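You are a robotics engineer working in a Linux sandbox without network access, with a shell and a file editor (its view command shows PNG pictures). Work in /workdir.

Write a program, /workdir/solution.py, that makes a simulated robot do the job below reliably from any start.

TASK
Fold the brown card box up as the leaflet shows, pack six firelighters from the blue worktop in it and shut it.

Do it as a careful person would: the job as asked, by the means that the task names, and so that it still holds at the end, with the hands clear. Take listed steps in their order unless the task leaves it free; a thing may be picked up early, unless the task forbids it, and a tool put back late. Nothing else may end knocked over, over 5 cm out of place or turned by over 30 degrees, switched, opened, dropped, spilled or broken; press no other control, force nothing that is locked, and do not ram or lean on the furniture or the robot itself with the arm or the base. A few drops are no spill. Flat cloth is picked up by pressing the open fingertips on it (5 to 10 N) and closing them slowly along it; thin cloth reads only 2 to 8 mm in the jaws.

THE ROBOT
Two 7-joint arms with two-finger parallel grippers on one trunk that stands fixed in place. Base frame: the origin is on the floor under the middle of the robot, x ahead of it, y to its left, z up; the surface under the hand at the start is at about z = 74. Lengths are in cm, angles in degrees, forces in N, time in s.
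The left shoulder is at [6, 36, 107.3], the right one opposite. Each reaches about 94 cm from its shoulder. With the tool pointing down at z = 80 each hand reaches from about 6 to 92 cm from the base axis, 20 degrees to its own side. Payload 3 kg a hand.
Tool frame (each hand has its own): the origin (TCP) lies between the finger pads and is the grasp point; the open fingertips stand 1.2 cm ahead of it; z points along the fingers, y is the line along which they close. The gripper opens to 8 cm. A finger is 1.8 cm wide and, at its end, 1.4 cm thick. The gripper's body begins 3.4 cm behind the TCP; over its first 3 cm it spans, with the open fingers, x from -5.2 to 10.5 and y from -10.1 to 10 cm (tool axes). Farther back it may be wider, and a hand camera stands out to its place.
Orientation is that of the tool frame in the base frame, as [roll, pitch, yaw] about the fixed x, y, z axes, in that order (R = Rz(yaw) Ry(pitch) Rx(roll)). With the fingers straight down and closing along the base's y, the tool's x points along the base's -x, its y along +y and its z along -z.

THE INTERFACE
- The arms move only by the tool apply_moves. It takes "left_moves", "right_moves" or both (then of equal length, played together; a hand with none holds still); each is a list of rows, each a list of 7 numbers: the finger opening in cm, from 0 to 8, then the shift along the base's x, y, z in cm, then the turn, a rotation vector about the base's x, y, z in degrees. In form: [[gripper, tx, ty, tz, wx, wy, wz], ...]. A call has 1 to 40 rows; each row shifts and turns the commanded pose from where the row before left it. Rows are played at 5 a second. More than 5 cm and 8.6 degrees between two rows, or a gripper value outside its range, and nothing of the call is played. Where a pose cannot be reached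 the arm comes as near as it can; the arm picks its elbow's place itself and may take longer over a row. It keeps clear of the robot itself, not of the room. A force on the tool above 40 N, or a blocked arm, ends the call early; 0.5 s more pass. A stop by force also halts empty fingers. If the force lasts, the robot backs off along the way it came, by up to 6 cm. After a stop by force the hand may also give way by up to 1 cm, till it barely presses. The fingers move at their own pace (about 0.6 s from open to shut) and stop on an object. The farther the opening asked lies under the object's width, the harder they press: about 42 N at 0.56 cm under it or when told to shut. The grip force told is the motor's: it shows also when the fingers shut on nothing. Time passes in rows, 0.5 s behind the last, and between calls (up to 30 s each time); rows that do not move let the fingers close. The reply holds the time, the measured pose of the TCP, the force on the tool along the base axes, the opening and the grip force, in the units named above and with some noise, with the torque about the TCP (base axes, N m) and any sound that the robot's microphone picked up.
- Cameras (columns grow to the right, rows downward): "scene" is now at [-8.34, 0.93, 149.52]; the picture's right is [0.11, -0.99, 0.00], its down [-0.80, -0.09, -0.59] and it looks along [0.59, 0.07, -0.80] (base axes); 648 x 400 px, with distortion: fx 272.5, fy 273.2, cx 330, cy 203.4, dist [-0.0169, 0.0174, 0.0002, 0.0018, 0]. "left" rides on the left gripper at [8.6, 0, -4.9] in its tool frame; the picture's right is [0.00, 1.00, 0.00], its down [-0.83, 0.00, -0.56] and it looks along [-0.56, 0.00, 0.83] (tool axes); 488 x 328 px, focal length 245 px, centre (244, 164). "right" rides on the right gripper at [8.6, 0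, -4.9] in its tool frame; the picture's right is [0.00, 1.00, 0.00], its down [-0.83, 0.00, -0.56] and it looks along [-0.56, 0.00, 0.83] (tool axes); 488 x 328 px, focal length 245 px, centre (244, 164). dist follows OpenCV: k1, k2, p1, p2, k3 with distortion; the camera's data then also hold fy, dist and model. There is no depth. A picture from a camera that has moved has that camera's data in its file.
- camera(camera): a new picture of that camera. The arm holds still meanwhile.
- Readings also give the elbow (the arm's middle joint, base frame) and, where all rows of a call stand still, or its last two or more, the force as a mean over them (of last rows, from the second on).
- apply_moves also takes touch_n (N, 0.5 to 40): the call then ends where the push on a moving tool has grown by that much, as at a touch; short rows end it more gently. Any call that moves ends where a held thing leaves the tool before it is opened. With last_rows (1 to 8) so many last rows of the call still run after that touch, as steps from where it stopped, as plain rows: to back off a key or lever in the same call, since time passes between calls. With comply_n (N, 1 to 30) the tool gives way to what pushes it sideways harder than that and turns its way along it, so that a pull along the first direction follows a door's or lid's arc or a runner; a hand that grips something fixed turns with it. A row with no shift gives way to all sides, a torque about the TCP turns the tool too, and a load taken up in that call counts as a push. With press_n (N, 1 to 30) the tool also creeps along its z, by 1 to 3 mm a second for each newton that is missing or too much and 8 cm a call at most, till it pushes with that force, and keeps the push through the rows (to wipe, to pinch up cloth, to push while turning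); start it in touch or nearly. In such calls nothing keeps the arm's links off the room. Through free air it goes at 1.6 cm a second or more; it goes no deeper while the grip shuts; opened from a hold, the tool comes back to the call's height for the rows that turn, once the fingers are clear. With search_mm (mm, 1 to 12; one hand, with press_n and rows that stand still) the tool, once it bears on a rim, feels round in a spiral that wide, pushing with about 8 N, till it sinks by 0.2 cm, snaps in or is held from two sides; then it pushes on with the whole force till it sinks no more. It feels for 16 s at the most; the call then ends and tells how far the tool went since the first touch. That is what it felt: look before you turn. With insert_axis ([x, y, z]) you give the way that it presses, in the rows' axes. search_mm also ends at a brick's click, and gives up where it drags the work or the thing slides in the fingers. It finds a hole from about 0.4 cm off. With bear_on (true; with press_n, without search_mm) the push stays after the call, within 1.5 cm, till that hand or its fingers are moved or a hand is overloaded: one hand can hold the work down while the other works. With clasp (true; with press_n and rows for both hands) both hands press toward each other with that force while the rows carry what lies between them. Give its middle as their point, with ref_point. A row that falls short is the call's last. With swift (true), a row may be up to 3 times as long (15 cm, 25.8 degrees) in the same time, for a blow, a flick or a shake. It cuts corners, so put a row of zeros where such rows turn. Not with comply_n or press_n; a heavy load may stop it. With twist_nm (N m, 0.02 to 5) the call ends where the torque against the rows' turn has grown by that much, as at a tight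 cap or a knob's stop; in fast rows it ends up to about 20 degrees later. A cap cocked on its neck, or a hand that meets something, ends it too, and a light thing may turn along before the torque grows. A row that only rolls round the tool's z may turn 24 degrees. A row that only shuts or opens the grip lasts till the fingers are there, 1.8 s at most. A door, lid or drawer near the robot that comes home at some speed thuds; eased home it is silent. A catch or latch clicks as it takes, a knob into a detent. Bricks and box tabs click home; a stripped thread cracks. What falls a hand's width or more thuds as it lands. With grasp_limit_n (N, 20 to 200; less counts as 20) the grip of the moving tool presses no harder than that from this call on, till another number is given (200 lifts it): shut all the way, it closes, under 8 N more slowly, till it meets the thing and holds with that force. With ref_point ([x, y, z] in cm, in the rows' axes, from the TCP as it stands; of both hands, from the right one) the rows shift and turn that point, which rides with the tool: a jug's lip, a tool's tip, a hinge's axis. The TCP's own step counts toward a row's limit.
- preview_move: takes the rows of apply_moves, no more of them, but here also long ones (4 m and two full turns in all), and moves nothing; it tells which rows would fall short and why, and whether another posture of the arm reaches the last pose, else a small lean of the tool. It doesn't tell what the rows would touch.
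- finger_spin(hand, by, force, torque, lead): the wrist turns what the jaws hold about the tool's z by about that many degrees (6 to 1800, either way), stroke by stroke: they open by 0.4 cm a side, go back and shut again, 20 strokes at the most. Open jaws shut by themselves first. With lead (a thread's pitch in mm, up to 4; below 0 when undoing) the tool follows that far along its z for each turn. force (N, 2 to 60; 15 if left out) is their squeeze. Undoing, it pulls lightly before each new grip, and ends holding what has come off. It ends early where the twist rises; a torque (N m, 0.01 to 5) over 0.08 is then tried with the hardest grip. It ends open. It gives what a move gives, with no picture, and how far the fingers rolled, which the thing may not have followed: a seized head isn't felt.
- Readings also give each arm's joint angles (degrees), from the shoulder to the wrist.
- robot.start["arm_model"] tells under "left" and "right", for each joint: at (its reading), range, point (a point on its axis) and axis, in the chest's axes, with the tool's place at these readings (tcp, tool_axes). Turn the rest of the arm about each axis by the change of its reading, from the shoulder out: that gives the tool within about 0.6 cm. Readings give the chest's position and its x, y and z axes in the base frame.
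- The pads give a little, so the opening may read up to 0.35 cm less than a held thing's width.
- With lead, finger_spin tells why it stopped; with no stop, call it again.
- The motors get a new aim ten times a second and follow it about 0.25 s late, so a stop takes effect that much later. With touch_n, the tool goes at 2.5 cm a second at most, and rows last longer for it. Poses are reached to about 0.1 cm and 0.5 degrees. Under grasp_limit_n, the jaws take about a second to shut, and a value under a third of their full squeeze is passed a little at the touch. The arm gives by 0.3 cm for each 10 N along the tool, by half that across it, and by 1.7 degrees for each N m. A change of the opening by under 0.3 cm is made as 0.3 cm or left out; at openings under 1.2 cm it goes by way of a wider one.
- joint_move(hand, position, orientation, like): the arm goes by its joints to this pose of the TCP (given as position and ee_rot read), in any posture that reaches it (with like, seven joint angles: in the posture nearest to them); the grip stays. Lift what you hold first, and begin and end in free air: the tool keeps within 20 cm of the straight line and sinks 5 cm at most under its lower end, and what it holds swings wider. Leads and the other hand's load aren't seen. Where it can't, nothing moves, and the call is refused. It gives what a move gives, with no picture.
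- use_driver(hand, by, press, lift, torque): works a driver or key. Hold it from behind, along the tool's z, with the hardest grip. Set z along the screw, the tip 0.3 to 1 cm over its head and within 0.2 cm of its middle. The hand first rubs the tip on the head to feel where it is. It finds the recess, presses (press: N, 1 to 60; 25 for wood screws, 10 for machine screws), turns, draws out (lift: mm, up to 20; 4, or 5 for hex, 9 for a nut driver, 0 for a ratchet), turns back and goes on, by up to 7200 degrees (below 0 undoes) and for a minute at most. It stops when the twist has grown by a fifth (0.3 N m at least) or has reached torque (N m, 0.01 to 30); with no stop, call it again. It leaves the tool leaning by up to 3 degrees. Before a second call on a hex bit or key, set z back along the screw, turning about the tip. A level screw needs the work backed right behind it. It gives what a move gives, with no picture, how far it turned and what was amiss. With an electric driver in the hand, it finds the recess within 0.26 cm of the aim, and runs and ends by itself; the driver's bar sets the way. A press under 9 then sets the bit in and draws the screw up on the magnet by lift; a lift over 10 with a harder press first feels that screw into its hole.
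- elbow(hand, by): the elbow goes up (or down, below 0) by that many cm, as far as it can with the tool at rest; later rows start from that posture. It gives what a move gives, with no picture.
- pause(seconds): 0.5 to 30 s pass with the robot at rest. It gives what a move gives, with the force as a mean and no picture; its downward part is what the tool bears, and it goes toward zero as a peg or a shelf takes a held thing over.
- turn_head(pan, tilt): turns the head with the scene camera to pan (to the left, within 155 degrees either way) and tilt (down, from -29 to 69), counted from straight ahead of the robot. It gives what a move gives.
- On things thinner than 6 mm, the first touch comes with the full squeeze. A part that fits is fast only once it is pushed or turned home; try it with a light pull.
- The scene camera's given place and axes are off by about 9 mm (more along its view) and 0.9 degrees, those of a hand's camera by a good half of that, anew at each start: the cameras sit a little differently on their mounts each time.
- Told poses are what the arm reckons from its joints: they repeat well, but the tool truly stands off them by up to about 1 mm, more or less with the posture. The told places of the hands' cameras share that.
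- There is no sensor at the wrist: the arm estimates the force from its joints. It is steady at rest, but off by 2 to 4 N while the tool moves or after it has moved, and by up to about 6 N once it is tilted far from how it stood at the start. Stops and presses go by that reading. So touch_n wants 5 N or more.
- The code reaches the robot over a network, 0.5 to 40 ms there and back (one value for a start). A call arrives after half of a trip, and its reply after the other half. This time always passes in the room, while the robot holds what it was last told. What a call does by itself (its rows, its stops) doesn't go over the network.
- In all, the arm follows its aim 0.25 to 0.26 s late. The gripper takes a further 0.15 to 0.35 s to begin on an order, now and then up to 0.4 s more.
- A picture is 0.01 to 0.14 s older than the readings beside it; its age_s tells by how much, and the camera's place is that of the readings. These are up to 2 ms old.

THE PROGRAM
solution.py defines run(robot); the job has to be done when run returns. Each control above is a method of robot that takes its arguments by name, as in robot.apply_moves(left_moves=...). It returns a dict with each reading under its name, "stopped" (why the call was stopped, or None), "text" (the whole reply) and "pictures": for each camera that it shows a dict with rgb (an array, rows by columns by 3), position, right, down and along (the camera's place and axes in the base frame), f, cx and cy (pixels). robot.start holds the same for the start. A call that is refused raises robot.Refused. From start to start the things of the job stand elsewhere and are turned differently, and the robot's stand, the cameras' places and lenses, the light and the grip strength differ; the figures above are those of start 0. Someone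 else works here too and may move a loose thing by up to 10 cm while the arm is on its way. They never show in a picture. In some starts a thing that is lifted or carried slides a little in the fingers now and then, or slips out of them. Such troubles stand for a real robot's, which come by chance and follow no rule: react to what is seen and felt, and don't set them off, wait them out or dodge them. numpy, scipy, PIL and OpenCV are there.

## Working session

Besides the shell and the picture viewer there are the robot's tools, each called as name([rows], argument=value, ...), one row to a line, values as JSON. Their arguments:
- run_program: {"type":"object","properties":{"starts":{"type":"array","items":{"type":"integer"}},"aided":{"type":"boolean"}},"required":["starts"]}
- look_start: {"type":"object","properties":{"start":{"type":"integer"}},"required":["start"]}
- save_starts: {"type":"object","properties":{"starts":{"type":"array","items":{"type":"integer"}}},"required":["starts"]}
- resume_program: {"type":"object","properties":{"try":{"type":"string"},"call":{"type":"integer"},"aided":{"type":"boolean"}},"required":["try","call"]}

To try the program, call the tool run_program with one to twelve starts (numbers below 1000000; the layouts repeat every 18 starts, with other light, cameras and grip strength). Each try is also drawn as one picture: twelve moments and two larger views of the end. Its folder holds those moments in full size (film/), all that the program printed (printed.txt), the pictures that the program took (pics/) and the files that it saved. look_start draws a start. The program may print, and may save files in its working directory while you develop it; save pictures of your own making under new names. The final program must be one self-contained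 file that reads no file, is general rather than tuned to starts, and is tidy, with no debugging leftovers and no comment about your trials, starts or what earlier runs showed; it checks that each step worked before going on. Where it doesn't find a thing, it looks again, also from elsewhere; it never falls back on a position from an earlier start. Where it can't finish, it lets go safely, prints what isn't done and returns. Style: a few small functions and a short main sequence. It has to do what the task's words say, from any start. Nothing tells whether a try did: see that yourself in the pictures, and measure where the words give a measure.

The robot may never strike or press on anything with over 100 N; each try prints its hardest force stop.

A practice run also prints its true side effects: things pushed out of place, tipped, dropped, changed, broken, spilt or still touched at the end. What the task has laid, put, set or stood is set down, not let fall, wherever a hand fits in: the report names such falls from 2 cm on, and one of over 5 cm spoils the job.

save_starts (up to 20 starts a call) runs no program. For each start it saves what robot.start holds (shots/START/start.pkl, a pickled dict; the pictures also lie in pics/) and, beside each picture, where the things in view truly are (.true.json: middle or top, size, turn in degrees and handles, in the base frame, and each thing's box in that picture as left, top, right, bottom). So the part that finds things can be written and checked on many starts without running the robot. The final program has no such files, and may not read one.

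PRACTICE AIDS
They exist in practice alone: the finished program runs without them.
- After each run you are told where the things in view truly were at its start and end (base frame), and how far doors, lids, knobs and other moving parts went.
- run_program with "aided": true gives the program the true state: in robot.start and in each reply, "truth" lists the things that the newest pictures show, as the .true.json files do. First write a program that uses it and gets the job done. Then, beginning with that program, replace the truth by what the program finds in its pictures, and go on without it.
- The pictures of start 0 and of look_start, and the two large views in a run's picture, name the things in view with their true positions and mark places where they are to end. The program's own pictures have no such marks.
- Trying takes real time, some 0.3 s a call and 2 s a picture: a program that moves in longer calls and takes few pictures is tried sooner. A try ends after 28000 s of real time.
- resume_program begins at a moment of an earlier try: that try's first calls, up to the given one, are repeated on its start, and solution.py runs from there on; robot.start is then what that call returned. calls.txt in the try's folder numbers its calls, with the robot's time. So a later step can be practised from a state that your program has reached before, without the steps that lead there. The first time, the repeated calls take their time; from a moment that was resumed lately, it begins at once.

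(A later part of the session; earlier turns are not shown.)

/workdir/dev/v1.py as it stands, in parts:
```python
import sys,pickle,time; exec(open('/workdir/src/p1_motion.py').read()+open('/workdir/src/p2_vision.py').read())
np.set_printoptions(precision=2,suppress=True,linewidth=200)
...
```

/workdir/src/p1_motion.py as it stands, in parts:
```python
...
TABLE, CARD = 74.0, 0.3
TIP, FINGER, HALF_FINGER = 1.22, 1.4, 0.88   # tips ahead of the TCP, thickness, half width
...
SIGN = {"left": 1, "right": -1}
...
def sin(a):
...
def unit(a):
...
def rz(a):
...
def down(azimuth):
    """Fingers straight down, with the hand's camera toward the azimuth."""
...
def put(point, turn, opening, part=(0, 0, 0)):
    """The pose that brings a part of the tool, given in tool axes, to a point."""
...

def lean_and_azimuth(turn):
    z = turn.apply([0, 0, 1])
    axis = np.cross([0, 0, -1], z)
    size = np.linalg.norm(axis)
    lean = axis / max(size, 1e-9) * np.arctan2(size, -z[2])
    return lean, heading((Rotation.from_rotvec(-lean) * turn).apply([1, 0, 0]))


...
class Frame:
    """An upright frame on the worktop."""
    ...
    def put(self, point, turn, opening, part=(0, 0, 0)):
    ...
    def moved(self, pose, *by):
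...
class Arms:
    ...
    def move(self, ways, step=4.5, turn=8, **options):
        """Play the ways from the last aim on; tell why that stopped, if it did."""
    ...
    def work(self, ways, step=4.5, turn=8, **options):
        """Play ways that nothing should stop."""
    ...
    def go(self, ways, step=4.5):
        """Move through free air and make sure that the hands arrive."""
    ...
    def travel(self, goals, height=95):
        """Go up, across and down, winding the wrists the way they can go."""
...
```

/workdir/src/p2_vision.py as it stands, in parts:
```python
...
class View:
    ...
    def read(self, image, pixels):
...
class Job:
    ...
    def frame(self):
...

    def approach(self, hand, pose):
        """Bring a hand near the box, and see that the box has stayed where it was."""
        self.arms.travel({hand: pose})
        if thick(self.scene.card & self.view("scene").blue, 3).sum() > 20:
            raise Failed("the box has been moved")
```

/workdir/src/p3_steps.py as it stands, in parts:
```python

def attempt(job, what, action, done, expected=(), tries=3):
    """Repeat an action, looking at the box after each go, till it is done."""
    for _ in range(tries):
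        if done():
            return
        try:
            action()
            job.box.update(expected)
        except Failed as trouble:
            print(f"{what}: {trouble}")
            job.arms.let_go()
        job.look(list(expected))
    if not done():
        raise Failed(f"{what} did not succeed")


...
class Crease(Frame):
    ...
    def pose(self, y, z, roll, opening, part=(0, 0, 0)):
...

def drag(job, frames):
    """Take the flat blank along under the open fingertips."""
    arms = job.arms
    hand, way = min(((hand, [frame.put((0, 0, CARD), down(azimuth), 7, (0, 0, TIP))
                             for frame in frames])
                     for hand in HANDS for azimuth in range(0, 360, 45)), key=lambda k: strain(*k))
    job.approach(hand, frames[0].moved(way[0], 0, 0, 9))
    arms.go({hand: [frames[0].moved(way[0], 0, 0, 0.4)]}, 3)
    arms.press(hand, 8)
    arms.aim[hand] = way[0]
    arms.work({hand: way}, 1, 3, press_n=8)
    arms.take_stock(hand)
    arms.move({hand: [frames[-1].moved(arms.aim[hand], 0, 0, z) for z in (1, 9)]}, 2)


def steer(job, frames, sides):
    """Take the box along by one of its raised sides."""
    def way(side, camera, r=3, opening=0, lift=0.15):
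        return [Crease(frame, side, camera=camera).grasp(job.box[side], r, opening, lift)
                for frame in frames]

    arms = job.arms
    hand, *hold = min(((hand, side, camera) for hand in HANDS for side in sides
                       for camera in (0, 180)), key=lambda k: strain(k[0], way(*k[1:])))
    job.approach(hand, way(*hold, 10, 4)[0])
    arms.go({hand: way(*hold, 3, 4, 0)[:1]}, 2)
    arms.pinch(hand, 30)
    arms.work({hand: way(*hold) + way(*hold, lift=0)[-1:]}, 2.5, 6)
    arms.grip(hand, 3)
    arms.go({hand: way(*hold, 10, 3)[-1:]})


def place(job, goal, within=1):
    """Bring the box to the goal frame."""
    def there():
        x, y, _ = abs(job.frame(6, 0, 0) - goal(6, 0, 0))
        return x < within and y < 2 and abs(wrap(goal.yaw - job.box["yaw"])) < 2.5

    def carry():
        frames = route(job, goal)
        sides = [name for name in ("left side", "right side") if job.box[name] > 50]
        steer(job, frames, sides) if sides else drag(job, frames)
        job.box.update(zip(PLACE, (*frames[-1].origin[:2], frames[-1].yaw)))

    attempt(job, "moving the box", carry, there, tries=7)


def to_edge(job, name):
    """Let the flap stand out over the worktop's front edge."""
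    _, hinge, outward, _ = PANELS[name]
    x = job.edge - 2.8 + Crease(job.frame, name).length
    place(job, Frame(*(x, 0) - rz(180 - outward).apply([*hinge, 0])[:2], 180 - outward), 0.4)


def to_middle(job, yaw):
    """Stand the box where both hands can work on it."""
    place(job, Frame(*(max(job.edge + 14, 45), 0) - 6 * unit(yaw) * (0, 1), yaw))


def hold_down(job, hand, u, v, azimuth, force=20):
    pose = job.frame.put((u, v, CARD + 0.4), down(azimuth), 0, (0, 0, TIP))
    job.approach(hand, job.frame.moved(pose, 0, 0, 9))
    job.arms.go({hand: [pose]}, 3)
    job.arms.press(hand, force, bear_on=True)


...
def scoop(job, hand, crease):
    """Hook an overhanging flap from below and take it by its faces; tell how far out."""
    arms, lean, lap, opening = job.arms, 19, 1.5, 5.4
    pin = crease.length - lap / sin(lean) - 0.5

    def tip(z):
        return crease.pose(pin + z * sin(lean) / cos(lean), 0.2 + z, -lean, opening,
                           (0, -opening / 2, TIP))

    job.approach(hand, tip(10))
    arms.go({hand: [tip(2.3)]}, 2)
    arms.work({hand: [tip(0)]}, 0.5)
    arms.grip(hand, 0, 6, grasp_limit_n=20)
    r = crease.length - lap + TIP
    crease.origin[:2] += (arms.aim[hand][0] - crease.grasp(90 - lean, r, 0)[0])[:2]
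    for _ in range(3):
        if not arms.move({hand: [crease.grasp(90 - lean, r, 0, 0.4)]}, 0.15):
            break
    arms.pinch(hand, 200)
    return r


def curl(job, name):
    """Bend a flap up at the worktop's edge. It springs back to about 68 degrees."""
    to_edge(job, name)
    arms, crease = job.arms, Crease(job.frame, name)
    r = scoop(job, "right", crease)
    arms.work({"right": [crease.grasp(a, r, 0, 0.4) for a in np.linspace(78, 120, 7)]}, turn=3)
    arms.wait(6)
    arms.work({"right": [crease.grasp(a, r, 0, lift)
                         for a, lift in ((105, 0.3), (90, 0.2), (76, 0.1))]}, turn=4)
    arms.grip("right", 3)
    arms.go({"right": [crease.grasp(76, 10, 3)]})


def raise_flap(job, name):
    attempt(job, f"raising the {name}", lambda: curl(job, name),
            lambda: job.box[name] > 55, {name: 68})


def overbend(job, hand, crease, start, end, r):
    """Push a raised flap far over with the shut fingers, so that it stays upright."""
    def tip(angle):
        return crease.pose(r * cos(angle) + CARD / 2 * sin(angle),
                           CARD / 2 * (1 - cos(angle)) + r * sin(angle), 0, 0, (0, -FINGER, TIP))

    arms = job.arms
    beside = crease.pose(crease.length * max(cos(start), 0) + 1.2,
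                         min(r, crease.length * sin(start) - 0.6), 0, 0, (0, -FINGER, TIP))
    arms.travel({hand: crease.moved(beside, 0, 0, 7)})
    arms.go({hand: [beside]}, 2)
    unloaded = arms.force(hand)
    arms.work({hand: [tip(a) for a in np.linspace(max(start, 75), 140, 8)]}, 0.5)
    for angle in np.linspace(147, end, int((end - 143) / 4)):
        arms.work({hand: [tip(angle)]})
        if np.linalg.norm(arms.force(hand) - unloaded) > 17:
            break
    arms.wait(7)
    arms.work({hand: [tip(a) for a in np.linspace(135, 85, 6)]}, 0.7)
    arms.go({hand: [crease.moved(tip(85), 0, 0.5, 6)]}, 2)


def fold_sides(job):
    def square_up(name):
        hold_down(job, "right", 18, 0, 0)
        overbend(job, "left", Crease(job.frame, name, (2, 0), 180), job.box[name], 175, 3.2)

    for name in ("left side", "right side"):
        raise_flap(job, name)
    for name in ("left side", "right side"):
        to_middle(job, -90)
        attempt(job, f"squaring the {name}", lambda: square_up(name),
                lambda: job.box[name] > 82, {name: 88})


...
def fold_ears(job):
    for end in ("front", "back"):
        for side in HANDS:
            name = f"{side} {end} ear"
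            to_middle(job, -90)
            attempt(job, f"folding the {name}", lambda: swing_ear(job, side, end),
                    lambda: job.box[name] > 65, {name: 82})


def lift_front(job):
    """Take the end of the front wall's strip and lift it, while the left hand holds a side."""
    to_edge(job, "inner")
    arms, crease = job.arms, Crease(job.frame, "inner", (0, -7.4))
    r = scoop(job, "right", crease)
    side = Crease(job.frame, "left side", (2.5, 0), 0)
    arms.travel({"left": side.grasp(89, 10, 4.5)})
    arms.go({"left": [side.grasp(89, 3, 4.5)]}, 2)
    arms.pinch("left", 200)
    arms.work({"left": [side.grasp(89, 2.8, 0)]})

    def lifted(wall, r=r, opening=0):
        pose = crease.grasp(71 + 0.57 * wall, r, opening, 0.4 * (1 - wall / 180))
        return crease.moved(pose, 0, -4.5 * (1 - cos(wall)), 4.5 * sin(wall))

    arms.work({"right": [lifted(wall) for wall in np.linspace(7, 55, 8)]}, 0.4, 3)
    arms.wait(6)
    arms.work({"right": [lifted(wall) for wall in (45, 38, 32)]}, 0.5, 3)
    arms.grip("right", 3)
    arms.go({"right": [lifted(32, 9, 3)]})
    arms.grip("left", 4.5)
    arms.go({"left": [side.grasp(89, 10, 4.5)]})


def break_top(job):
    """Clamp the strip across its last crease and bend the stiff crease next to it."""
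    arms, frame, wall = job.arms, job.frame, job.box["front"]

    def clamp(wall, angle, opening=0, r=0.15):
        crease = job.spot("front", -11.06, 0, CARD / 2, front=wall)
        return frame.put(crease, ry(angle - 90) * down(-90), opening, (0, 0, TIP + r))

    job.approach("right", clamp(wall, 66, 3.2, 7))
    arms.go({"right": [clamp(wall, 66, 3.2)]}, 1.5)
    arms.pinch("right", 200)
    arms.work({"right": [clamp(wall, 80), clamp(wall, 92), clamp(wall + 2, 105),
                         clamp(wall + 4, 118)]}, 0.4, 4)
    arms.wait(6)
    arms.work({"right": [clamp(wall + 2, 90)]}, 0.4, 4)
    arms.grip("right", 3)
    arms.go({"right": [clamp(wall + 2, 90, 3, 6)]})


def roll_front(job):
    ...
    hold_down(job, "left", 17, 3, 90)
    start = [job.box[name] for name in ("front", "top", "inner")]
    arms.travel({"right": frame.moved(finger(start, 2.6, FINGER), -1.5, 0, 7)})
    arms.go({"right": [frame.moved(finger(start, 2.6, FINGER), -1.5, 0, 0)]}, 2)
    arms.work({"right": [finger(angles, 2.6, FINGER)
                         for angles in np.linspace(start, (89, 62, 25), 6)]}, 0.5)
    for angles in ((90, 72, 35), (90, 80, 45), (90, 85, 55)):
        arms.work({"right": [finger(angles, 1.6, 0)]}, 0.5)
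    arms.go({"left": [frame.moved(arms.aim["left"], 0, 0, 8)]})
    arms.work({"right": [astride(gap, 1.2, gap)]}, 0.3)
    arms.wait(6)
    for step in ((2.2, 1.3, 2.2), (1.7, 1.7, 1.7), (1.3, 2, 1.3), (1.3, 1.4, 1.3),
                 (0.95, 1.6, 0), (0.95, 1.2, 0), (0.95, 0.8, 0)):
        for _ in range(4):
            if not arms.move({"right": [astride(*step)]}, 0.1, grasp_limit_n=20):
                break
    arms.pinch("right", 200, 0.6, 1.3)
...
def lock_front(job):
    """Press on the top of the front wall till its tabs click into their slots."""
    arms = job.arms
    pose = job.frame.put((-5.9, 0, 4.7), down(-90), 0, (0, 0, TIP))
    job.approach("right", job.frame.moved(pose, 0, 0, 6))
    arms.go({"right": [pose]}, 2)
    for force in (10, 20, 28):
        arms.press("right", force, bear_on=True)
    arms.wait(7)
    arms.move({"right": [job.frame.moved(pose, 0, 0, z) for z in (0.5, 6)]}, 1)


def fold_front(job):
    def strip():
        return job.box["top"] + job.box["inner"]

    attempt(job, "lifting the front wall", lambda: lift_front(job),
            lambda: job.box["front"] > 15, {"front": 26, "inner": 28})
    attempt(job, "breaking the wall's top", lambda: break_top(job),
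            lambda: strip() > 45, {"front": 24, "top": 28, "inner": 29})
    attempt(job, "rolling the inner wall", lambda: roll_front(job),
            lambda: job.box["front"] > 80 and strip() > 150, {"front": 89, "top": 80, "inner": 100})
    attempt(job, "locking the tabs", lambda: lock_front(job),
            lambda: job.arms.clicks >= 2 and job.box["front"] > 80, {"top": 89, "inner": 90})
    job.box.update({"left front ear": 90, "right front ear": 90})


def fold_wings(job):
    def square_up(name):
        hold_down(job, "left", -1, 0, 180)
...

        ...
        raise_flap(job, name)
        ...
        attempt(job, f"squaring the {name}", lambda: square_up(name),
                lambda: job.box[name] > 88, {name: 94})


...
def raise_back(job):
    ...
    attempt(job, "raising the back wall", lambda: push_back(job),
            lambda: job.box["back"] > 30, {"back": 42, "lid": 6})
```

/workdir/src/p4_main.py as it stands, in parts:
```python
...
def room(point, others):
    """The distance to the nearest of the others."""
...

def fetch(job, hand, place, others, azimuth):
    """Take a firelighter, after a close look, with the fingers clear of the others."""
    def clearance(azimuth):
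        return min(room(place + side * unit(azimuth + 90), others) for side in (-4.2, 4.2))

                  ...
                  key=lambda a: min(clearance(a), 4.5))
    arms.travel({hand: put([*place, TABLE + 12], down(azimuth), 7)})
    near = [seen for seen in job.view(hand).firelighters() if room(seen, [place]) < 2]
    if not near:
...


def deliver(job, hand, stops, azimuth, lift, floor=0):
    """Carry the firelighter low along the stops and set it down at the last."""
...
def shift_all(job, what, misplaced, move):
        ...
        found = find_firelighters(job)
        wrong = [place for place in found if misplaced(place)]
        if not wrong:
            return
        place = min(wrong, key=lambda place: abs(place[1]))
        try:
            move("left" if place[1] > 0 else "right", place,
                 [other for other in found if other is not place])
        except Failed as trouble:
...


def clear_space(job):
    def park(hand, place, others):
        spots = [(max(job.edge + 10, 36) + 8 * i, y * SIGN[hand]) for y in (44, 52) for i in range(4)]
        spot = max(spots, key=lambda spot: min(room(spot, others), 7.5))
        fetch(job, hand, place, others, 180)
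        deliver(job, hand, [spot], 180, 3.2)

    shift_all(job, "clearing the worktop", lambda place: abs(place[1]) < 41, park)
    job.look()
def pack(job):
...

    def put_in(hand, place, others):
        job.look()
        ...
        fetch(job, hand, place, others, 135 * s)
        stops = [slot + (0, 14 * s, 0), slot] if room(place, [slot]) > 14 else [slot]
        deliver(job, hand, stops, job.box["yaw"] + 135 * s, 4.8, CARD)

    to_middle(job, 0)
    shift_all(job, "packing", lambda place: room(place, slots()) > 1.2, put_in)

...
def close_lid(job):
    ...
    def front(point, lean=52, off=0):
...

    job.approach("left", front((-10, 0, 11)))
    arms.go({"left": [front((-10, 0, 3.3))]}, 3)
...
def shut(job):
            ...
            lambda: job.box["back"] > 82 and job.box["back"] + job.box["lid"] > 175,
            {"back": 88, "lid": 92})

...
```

run_program(starts=[2,3], aided=true)

```text
start 2: the program ran to its end; ended at 731 s after 421 calls; force stops 0; side effects: none; picture: runs/059_start2/film.png
truly, at the start (base frame, cm): brown card box middle [60.9, 5.2, 74.1], turned -72.0 degrees; firelighter middle [51.8, 25.0, 75.3], turned -93.0 degrees; brown card box inside top [61.1, 5.3, 74.3], turned -72.0 degrees; firelighter middle [68.0, 23.0, 75.3], turned 10.0 degrees; firelighter middle [51.7, -29.8, 75.3], turned 122.0 degrees; firelighter middle [76.9, -24.0, 75.3], turned 140.0 degrees; firelighter middle [54.6, -19.5, 75.3], turned 68.0 degrees; firelighter middle [62.2, 30.8, 75.3], turned -58.0 degrees; brown card box left side middle [57.4, 15.8, 74.1], turned to 0.0 degrees (shut 90.0, open 0.0); brown card box left front ear middle [48.7, 12.9, 74.1], turned to 0.0 degrees (shut 90.0, open 0.0); brown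 card box left back ear middle [66.0, 18.6, 74.1], turned to 0.0 degrees (shut 90.0, open 0.0); brown card box right front ear middle [55.6, -8.2, 74.1], turned to 0.0 degrees (shut 90.0, open 0.0); brown card box left lid wing middle [74.8, 20.5, 74.1], turned to 0.0 degrees (shut 90.0, open 0.0); brown card box right side middle [64.4, -5.3, 74.1], turned to 0.0 degrees (shut 90.0, open 0.0); brown card box front wall middle [52.3, 2.4, 74.1], turned to -0.0 degrees (shut 90.0, open 0.0); brown card box back wall middle [69.6, 8.1, 74.1], turned to -0.0 degrees (shut 90.0, open 0.0)
truly, at the end (base frame, cm): brown card box middle [50.5, 0.0, 74.2], turned -5.0 degrees; firelighter middle [50.3, -43.9, 75.3], turned 67.0 degrees; brown card box inside top [50.5, 0.2, 74.3], turned -5.0 degrees; firelighter middle [50.5, 44.1, 75.3], turned 10.0 degrees; firelighter middle [58.7, -44.0, 75.3], turned 140.0 degrees; firelighter middle [58.5, 44.0, 75.3], turned -94.0 degrees; firelighter middle [66.5, -44.0, 75.3], turned 123.0 degrees; firelighter middle [66.5, 44.0, 75.3], turned -57.0 degrees; brown card box lid flap middle [52.9, 25.8, 74.1], turned to 0.0 degrees (shut 90.0, open 0.0); brown card box lid middle [52.1, 17.7, 74.2], turned to -0.0 degrees (shut 90.0, open 0.0); brown card box left lid wing middle [42.0, 18.9, 74.2], turned to 0.0 degrees (shut 90.0, open 0.0); brown card box right lid wing middle [62.3, 17.0, 74.2], turned to 0.0 degrees (shut 90.0, open 0.0); brown card box inner wall middle [49.2, -13.6, 74.2], turned to -0.0 degrees (shut 90.0, open 0.0); brown card box wall top middle [49.4, -11.3, 74.2], turned to -0.0 degrees (shut 90.0, open 0.0); brown card box back wall middle [51.3, 9.1, 74.2], turned to -0.0 degrees (shut 90.0, open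 0.0); brown card box right front ear middle [60.6, -10.2, 74.2], turned to 0.0 degrees (shut 90.0, open 0.0)
truly, parts that move: brown card box left side turns from 90 (shut) to 0 (open) degrees: 0 at the start, 0 to 0.1 on the way, 0.1 at the end; brown card box left front ear turns from 90 (shut) to 0 (open) degrees: 0 at the start, 0 to 0 on the way, 0 at the end; brown card box left back ear turns from 90 (shut) to 0 (open) degrees: 0 at the start, 0 to 0.1 on the way, 0.1 at the end; brown card box right front ear turns from 90 (shut) to 0 (open) degrees: 0 at the start, 0 to 0 on the way, 0 at the end; brown card box left lid wing turns from 90 (shut) to 0 (open) degrees: 0 at the start, 0 to 0 on the way, 0 at the end; brown card box right side turns from 90 (shut) to 0 (open) degrees: 0 at the start, 0 to 0 on the way, 0 at the end; brown card box front wall turns from 90 (shut) to 0 (open) degrees: -0 at the start, -0 to -0 on the way, 0 at the end; brown card box back wall turns from 90 (shut) to 0 (open) degrees: -0 at the start, -0 to -0 on the way, -0 at the end
raising the left side: moving the box did not succeed
raising the left side: moving the box did not succeed
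raising the left side: moving the box did not succeed
Stopped: raising the left side did not succeed. Not done: fold up the sides; fold in the ears; roll the front wall into its slots; fold the lid's wings and flap; raise the back wall; pack the firelighters; shut the lid

start 3: the program ran to its end; ended at 704 s after 422 calls; force stops 0; side effects: none; picture: runs/059_start3/film.png
truly, at the start (base frame, cm): brown card box middle [49.4, -4.7, 74.1], turned 70.0 degrees; firelighter middle [49.4, 20.2, 75.3], turned -69.0 degrees; brown card box inside top [49.2, -4.6, 74.3], turned 70.0 degrees; firelighter middle [66.7, 19.2, 75.3], turned 3.0 degrees; firelighter middle [67.5, -15.4, 75.3], turned 150.0 degrees; firelighter middle [40.8, -25.5, 75.3], turned 81.0 degrees; firelighter middle [38.8, -34.0, 75.3], turned 102.0 degrees; firelighter middle [60.4, 31.1, 75.3], turned -47.0 degrees; brown card box left front ear middle [54.3, -18.3, 74.1], turned to 0.0 degrees (shut 90.0, open 0.0); brown card box left side middle [45.6, -15.2, 74.1], turned to 0.0 degrees (shut 90.0, open 0.0); brown card box right back ear middle [44.6, 8.8, 74.1], turned to 0.0 degrees (shut 90.0, open 0.0); brown card box right side middle [53.1, 5.8, 74.1], turned to 0.0 degrees (shut 90.0, open 0.0); brown card box front wall middle [58.0, -7.8, 74.1], turned to -0.0 degrees (shut 90.0, open 0.0); brown card box wall top middle [60.1, -8.6, 74.1], turned to -0.0 degrees (shut 90.0, open 0.0); brown card box inner wall middle [62.2, -9.3, 74.1], turned to 0.0 degrees (shut 90.0, open 0.0); brown card box right lid wing middle [35.9, 10.9, 74.1], turned to 0.0 degrees (shut 90.0, open 0.0)
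truly, at the end (base frame, cm): brown card box middle [40.2, 0.1, 74.2], turned 4.0 degrees; firelighter middle [40.1, -44.0, 75.3], turned 151.0 degrees; brown card box inside top [40.2, 0.3, 74.3], turned 4.0 degrees; firelighter middle [40.1, 44.0, 75.3], turned 2.0 degrees; firelighter middle [48.2, 44.1, 75.3], turned -69.0 degrees; firelighter middle [48.1, -44.1, 75.3], turned 80.0 degrees; firelighter middle [56.1, 43.9, 75.3], turned -47.0 degrees; firelighter middle [56.2, -44.0, 75.3], turned 102.0 degrees; brown card box lid flap middle [38.5, 26.0, 74.2], turned to -0.0 degrees (shut 90.0, open 0.0); brown card box right lid wing middle [49.2, 18.7, 74.2], turned to 0.0 degrees (shut 90.0, open 0.0); brown card box lid middle [39.1, 17.8, 74.2], turned to 0.0 degrees (shut 90.0, open 0.0); brown card box inner wall middle [41.0, -13.5, 74.2], turned to 0.0 degrees (shut 90.0, open 0.0); brown card box right back ear middle [50.7, 9.9, 74.2], turned to 0.1 degrees (shut 90.0, open 0.0); brown card box wall top middle [40.9, -11.3, 74.2], turned to 0.0 degrees (shut 90.0, open 0.0); brown card box right front ear middle [51.8, -8.4, 74.2], turned to 0.0 degrees (shut 90.0, open 0.0); brown card box left lid wing middle [28.9, 17.4, 74.2], turned to 0.0 degrees (shut 90.0, open 0.0)
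truly, parts that move: brown card box left front ear turns from 90 (shut) to 0 (open) degrees: 0 at the start, 0 to 0 on the way, 0 at the end; brown card box left side turns from 90 (shut) to 0 (open) degrees: 0 at the start, 0 to 0.1 on the way, 0.1 at the end; brown card box right back ear turns from 90 (shut) to 0 (open) degrees: 0 at the start, 0 to 0.1 on the way, 0.1 at the end; brown card box right side turns from 90 (shut) to 0 (open) degrees: 0 at the start, 0 to 0.1 on the way, 0 at the end; brown card box front wall turns from 90 (shut) to 0 (open) degrees: -0 at the start, -0 to -0 on the way, 0 at the end; brown card box wall top turns from 90 (shut) to 0 (open) degrees: -0 at the start, -0 to -0 on the way, 0 at the end; brown card box inner wall turns from 90 (shut) to 0 (open) degrees: 0 at the start, 0 to 0 on the way, 0 at the end; brown card box right lid wing turns from 90 (shut) to 0 (open) degrees: 0 at the start, 0 to 0 on the way, 0 at the end
raising the left side: moving the box did not succeed
raising the left side: moving the box did not succeed
raising the left side: moving the box did not succeed
Stopped: raising the left side did not succeed. Not done: fold up the sides; fold in the ears; roll the front wall into its slots; fold the lid's wings and flap; raise the back wall; pack the firelighters; shut the lid
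```

```bash
cd /workdir; cut -c1-170 runs/059_start2/log.txt | head -14;  cut -c1-170 runs/059_start2/log.txt | sed -n '/STEP 2/,$p' | head -40; grep -h -A3 'END' runs/059_start3/log.txt | cut -c1-250| head -12
```

```text
STEP 0 find the blank 0
END 23 t=36 [60.9  5.2 18. ] err [-0.01 -0.01 -0.04] 
edge 40.15000000000008 {'scene': array([-0.89, -0.16, -1.11,  0.55, -0.34, -0.43]), 'left': array([ 0.17,  0.36,  1.  , -0.14, -0.1 ,  0.41]), 'right': array([ 0.78,  0.2
STEP 1 clear a space 23
   . 29 fetch:984 r g7.01 F[-2  0  2] [60.9  5.2 74.1 18. ] 
   . 30 fetch:985 r g7.01 F[-1  0  2] [60.9  5.2 74.1 18. ] 
   . 31 pinch:217 r g4.51 F[-1  0  2] [60.9  5.2 74.1 18. ] 
   . 32 deliver:994 r g4.51 F[ 0 -1  1] [60.9  5.2 74.1 18. ] 
   . 33 deliver:995 r g4.51 F[0 0 3] [60.9  5.2 74.1 18. ] 
   . 34 deliver:997 r g5.11 F[0 0 3] [60.9  5.2 74.1 18. ] 
   . 35 deliver:998 r g5.11 F[-2 -1  0] [60.9  5.2 74.1 18. ] 
   . 41 fetch:984 l g7.01 F[0 0 0] [60.9  5.2 74.1 18. ] 
   . 42 fetch:985 l g7.01 F[0 0 3] [60.9  5.2 74.1 18. ] 
   . 43 pinch:217 l g4.51 F[ 1 -1  0] [60.9  5.2 74.1 18. ] 
STEP 2 fold up the sides 106
DO raising the left side 106
DO moving the box 106
   . 109 drag:627 l g7.03 F[1 0 1] [60.9  5.2 74.1 18. ] 
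   . 110 press:223 l g7.03 F[-2  2  7] [60.9  5.2 74.1 18. ] 
   . 111 press:226 l g7.03 F[-2  2  8] [61.   5.2 74.1 18. ] 
   . 112 drag:630 l g7.01 F[-1  3 11] [57.  -2.4 74.1 30. ] 
   . 113 drag:630 l g7.03 F[ 3 -3  7] [51.3  2.  74.1 28. ] 
   . 114 drag:632 l g7.03 F[2 0 0] [51.3  2.  74.2 28. ] 
LOOK 121 t=213 [51.3  2.  27.5] err [-0.02 -0.04 -0.52] 
DO moving the box 121
   . 124 drag:627 r g6.98 F[-2 -1  1] [51.3  2.  74.2 28. ] 
   . 125 press:223 r g6.98 F[-3 -1  6] [51.3  2.  74.1 28. ] 
   . 126 press:226 r g7.01 F[-3  1  7] [51.3  2.  74.1 28. ] 
   . 127 drag:630 r g6.98 F[-1 -3  8] [52.2 -0.9 74.1 38. ] 
   . 128 drag:630 r g7.01 F[ 0 -3  7] [49.1  1.9 74.1 36. ] 
   . 129 drag:632 r g6.98 F[ 0 -1  1] [49.1  1.9 74.2 36. ] 
LOOK 136 t=245 [49.   1.9 35.8] err [-0.08  0.01 -0.25] 
DO moving the box 136
   . 139 drag:627 r g6.98 F[-1  2  2] [49.1  1.9 74.2 36. ] 
   . 140 press:223 r g6.98 F[0 2 4] [49.1  1.9 74.1 36. ] 
   . 141 press:226 r g6.98 F[-2  0  9] [49.1  2.  74.1 36. ] 
   . 142 drag:630 r g6.96 F[ 0 -3  8] [51.2 -0.4 74.1 45. ] 
   . 143 drag:630 r g7.01 F[-1 -2  5] [49.   1.5 74.1 44. ] 
   . 144 drag:632 r g6.98 F[-1  1  2] [49.   1.5 74.1 44. ] 
LOOK 151 t=276 [49.   1.4 43.4] err [-0.05 -0.05 -0.62] 
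DO moving the box 151
   . 154 drag:627 r g6.98 F[-2  0  3] [49.   1.5 74.1 44. ] 
   . 155 press:223 r g6.98 F[-1 -1  3] [49.   1.5 74.1 44. ] 
   . 156 press:226 r g6.98 F[-2 -2  8] [49.   1.5 74.1 44. ] 
   . 157 drag:630 r g6.98 F[ 0 -2  6] [50.5 -0.7 74.1 52. ] 
   . 158 drag:630 r g7.01 F[ 1 -3  8] [48.2  1.5 74.1 50. ] 
   . 159 drag:632 r g6.98 F[ 0 -1  2] [48.2  1.5 74.2 50. ] 
LOOK 166 t=307 [48.2  1.4 50.1] err [-0.   -0.07  0.05] 
DO moving the box 166
   . 169 drag:627 r g7.01 F[-3  0  0] [48.2  1.5 74.2 50. ] 
   . 170 press:223 r g7.01 F[-1 -2  6] [48.3  1.5 74.1 50. ] 
   . 171 press:226 r g7.01 F[-2 -2  8] [48.3  1.5 74.1 50. ] 
   . 172 drag:630 r g6.98 F[ 1 -2  7] [49.   0.7 74.1 56. ] 
   . 173 drag:630 r g7.01 F[ 1 -2  8] [48.6  1.2 74.1 56. ] 
END 25 t=35 [ 49.4  -4.6 160.7] err [0.02 0.07 0.74] 
edge 29.925000000000658 {'scene': array([ 1.42, -0.11,  1.74, -0.04,  0.35, -0.92]), 'left': array([-0.12,  0.06,  0.4 ,  0.27, -0.06, -0.47]), 'right': array([ 0.18,  0.03,  0.1 ,  0.2 ,  0.44, -0.41])}
STEP 1 clear a space 25
   . 31 fetch:984 r g7.00 F[0 0 1] [ 49.4  -4.7  74.1 160. ] 
--
END 108 t=177 [ 49.4  -4.6 160.7] err [0.01 0.09 0.72] 
STEP 2 fold up the sides 108
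DO raising the left side 108
DO moving the box 108
```

```bash
cd /workdir; python3 - <<'E'
s=open('src/p3_steps.py').read()
a=s.index('def drag(job, frames):'); b=s.index('def steer(')
s=s[:a]+'''def drag(job, frames):
    """Take the flat blank along under the fingertips of both hands."""
    arms, left = job.arms, 90 - (frames[0].yaw + frames[-1].yaw) / 2
    ways = {hand: [frame.put((*(6, 0) + 8 * s * unit(left), CARD), down(left + 90 - 90 * s), 0,
                             (0, 0, TIP)) for frame in frames] for hand, s in SIGN.items()}
    job.approach({hand: raised(way[0], 9) for hand, way in ways.items()})
    arms.go({hand: [raised(way[0], 0.4)] for hand, way in ways.items()}, 3)
    arms.work({hand: [raised(way[0], 0.4)] * 6 for hand, way in ways.items()}, press_n=7)
    arms.aim = {hand: way[0] for hand, way in ways.items()}
    arms.work(ways, 1, 3, press_n=7)
    arms.move({hand: [raised(way[-1], z) for z in (1, 9)] for hand, way in ways.items()}, 2)


'''+s[b:]
import re
s=s.replace('job.approach(hand, way(*hold, 10, 4)[0])','job.approach({hand: way(*hold, 10, 4)[0]})')
s=s.replace('job.approach(hand, job.frame.moved(pose, 0, 0, 9))','job.approach({hand: raised(pose, 9)})')
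s=s.replace('job.approach(hand, tip(10))','job.approach({hand: tip(10)})')
s=s.replace('job.approach("right", clamp(wall, 66, 3.2, 7))','job.approach({"right": clamp(wall, 66, 3.2, 7)})')
s=s.replace('job.approach("right", job.frame.moved(pose, 0, 0, 6))','job.approach({"right": raised(pose, 6)})')
s=s.replace('crease.moved(beside, 0, 0, 7)','raised(beside, 7)').replace('frame.moved(arms.aim["left"], 0, 0, 8)','raised(arms.aim["left"], 8)')
s=s.replace('job.frame.moved(pose, 0, 0, z) for z','raised(pose, z) for z')
s=s.replace('''def curl(job, name):
    """Bend a flap up at the worktop's edge. It springs back to about 68 degrees."""
    to_edge(job, name)
''','''def curl(job, name):
    """Bend a flap up at the worktop's edge. It springs back to about 68 degrees."""
''').replace('''def lift_front(job):
    """Take the end of the front wall's strip and lift it, while the left hand holds a side."""
    to_edge(job, "inner")
''','''def lift_front(job):
    """Take the end of the front wall's strip and lift it, while the left hand holds a side."""
''')
s=s.replace('''def attempt(job, what, action, done, expected=(), tries=3):
    """Repeat an action, looking at the box after each go, till it is done."""
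    for _ in range(tries):
        if done():
            return
        try:
''','''def attempt(job, what, action, done, expected=(), where=None, tries=3):
    """Repeat an action, with the box where it needs it, till a look shows that it is done."""
    for _ in range(tries):
        if done():
            return
        if where:
            place(job, *where)
        try:
''')
s=s.replace('''def to_edge(job, name):
    """Let the flap stand out over the worktop's front edge."""''','''def at_edge(job, name):
    """The place at which the flap stands out over the worktop's front edge."""''')
s=s.replace('''    place(job, Frame(*(x, 0) - rz(180 - outward).apply([*hinge, 0])[:2], 180 - outward), 0.4)''','''    return Frame(*(x, 0) - rz(180 - outward).apply([*hinge, 0])[:2], 180 - outward), 0.4''')
s=s.replace('''def to_middle(job, yaw):
    """Stand the box where both hands can work on it."""
    place(job, Frame(*(max(job.edge + 14, 45), 0) - 6 * unit(yaw) * (0, 1), yaw))''','''def in_middle(job, yaw=-90):
    """The place at which both hands can work on the box."""
    return Frame(max(job.edge + 14, 45), -6 * sin(yaw), yaw), 1.5''')
s=s.replace('def place(job, goal, within=1):\n    """Bring the box to the goal frame."""','def place(job, goal, within):\n    """Bring the box to the goal frame, as near along x as is asked."""')
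s=s.replace("lambda: job.box[name] > 55, {name: 68})","lambda: job.box[name] > 55, {name: 68}, at_edge(job, name))")
s=re.sub(r' +to_middle\(job, -90\)\n','',s)
for k in ('{name: 88}','{name: 82}','{name: 94}','{"back": 42, "lid": 6}'): s=s.replace(k+')',k+', in_middle(job))')
s=s.replace('{"front": 26, "inner": 28})','{"front": 26, "inner": 28}, at_edge(job, "inner"))')
open('src/p3_steps.py','w').write(s)
s=open('src/p4_main.py').read()
s=s.replace('job.approach("left", front((-10, 0, 11)))','job.approach({"left": front((-10, 0, 11))})')
s=s.replace('    to_middle(job, 0)\n','    place(job, *in_middle(job, 0))\n').replace('    to_middle(job, -90)\n','').replace('{"back": 88, "lid": 92})','{"back": 88, "lid": 92}, in_middle(job))')
s=s.replace('def fetch(job, hand, place,','def fetch(job, hand, spot,').replace('room(place + side','room(spot + side').replace('put([*place,','put([*spot,').replace('room(seen, [place])','room(seen, [spot])')
s=s.replace('[place for place in found if misplaced(place)]','[spot for spot in found if misplaced(spot)]').replace('place = min(wrong, key=lambda place: abs(place[1]))','spot = min(wrong, key=lambda spot: abs(spot[1]))')
s=s.replace('if place[1] > 0 else "right", place,','if spot[1] > 0 else "right", spot,').replace('other is not place','other is not spot')
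s=s.replace('''    def park(hand, place, others):
        spots = [(max(job.edge + 10, 36) + 8 * i, y * SIGN[hand]) for y in (44, 52) for i in range(4)]
        spot = max(spots, key=lambda spot: min(room(spot, others), 7.5))
        fetch(job, hand, place, others, 180)
        deliver(job, hand, [spot], 180, 3.2)
''','''    def park(hand, spot, others):
        bays = [(max(job.edge + 10, 36) + 8 * i, y * SIGN[hand]) for y in (44, 52) for i in range(4)]
        fetch(job, hand, spot, others, 180)
        deliver(job, hand, [max(bays, key=lambda bay: min(room(bay, others), 7.5))], 180, 3.2)
''').replace('lambda place: abs(place[1]) < 41','lambda spot: abs(spot[1]) < 41').replace('def put_in(hand, place,','def put_in(hand, spot,').replace('fetch(job, hand, place,','fetch(job, hand, spot,').replace('room(place, [slot])','room(spot, [slot])').replace('lambda place: room(place,','lambda spot: room(spot,')
open('src/p4_main.py','w').write(s)
s=open('src/p2_vision.py').read()
s=s.replace('''    def approach(self, hand, pose):
        """Bring a hand near the box, and see that the box has stayed where it was."""
        self.arms.travel({hand: pose})''','''    def approach(self, goals):
        """Bring hands near the box, and see that the box has stayed where it was."""
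        self.arms.travel(goals)''')
open('src/p2_vision.py','w').write(s)
s=open('src/p1_motion.py').read()
s=s.replace('''def lean_and_azimuth(turn):''','''def raised(pose, by):
    return (pose[0] + (0, 0, by), *pose[1:])


def lean_and_azimuth(turn):''')
open('src/p1_motion.py','w').write(s)
E
grep -n "to_middle\|to_edge" src/*; python3 dev/build.py dev last=3 run=059_start2 call=106
```

```text
resume at call 106 step 2
```

resume_program(try="runs/059_start2", call=106, aided=true)

```text
start 2: the program ran to its end; ended at 749 s after 298 calls; force stops 0; side effects: none; picture: runs/060_start2/film.png
truly, at the start (base frame, cm): brown card box middle [60.9, 5.2, 74.1], turned -72.0 degrees; firelighter middle [51.8, 25.0, 75.3], turned -93.0 degrees; brown card box inside top [61.1, 5.3, 74.3], turned -72.0 degrees; firelighter middle [68.0, 23.0, 75.3], turned 10.0 degrees; firelighter middle [51.7, -29.8, 75.3], turned 122.0 degrees; firelighter middle [76.9, -24.0, 75.3], turned 140.0 degrees; firelighter middle [54.6, -19.5, 75.3], turned 68.0 degrees; firelighter middle [62.2, 30.8, 75.3], turned -58.0 degrees; brown card box left side middle [57.4, 15.8, 74.1], turned to 0.0 degrees (shut 90.0, open 0.0); brown card box left front ear middle [48.7, 12.9, 74.1], turned to 0.0 degrees (shut 90.0, open 0.0); brown card box left back ear middle [66.0, 18.6, 74.1], turned to 0.0 degrees (shut 90.0, open 0.0); brown card box right front ear middle [55.6, -8.2, 74.1], turned to 0.0 degrees (shut 90.0, open 0.0); brown card box left lid wing middle [74.8, 20.5, 74.1], turned to 0.0 degrees (shut 90.0, open 0.0); brown card box right side middle [64.4, -5.3, 74.1], turned to 0.0 degrees (shut 90.0, open 0.0); brown card box front wall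 middle [52.3, 2.4, 74.1], turned to -0.0 degrees (shut 90.0, open 0.0); brown card box back wall middle [69.6, 8.1, 74.1], turned to -0.0 degrees (shut 90.0, open 0.0)
truly, at the end (base frame, cm): brown card box middle [54.6, 6.1, 74.2], turned -180.0 degrees; firelighter middle [50.3, -43.9, 75.3], turned 67.0 degrees; brown card box inside top [54.6, 6.0, 74.3], turned -180.0 degrees; firelighter middle [50.5, 44.1, 75.3], turned 10.0 degrees; firelighter middle [58.7, -44.0, 75.3], turned 140.0 degrees; firelighter middle [58.5, 44.0, 75.3], turned -94.0 degrees; firelighter middle [66.5, -44.0, 75.3], turned 123.0 degrees; firelighter middle [66.5, 44.0, 75.3], turned -57.0 degrees; brown card box inner wall middle [54.6, 19.8, 74.2], turned to 0.1 degrees (shut 90.0, open 0.0); brown card box lid flap middle [54.7, -19.7, 74.1], turned to 0.0 degrees (shut 90.0, open 0.0); brown card box wall top middle [54.6, 17.6, 74.2], turned to -0.1 degrees (shut 90.0, open 0.0); brown card box front wall middle [54.6, 15.3, 74.2], turned to 0.1 degrees (shut 90.0, open 0.0); brown card box right front ear middle [47.8, 13.3, 76.1], turned to 82.4 degrees (shut 90.0, open 0.0); brown card box left front ear middle [61.3, 13.3, 76.1], turned to 82.2 degrees (shut 90.0, open 0.0); brown card box lid middle [54.6, -11.6, 74.2], turned to 0.0 degrees (shut 90.0, open 0.0); brown card box right lid wing middle [44.5, -11.9, 74.2], turned to 0.4 degrees (shut 90.0, open 0.0)
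truly, parts that move: brown card box left side turns from 90 (shut) to 0 (open) degrees: 0 at the start, 0 to 151.9 on the way, 89.5 at the end; brown card box left front ear turns from 90 (shut) to 0 (open) degrees: 0 at the start, -41.5 to 140.2 on the way, 82.2 at the end; brown card box left back ear turns from 90 (shut) to 0 (open) degrees: 0 at the start, -42.1 to 140.4 on the way, 82.4 at the end; brown card box right front ear turns from 90 (shut) to 0 (open) degrees: 0 at the start, -43.2 to 140.4 on the way, 82.4 at the end; brown card box left lid wing turns from 90 (shut) to 0 (open) degrees: 0 at the start, 0 to 0.5 on the way, 0.5 at the end; brown card box right side turns from 90 (shut) to 0 (open) degrees: 0 at the start, 0 to 152.2 on the way, 90.1 at the end; brown card box front wall turns from 90 (shut) to 0 (open) degrees: -0 at the start, -0.8 to 0.2 on the way, 0.1 at the end; brown card box back wall turns from 90 (shut) to 0 (open) degrees: -0 at the start, -0.3 to 0.7 on the way, -0.3 at the end
The box is folded, packed and shut.
```

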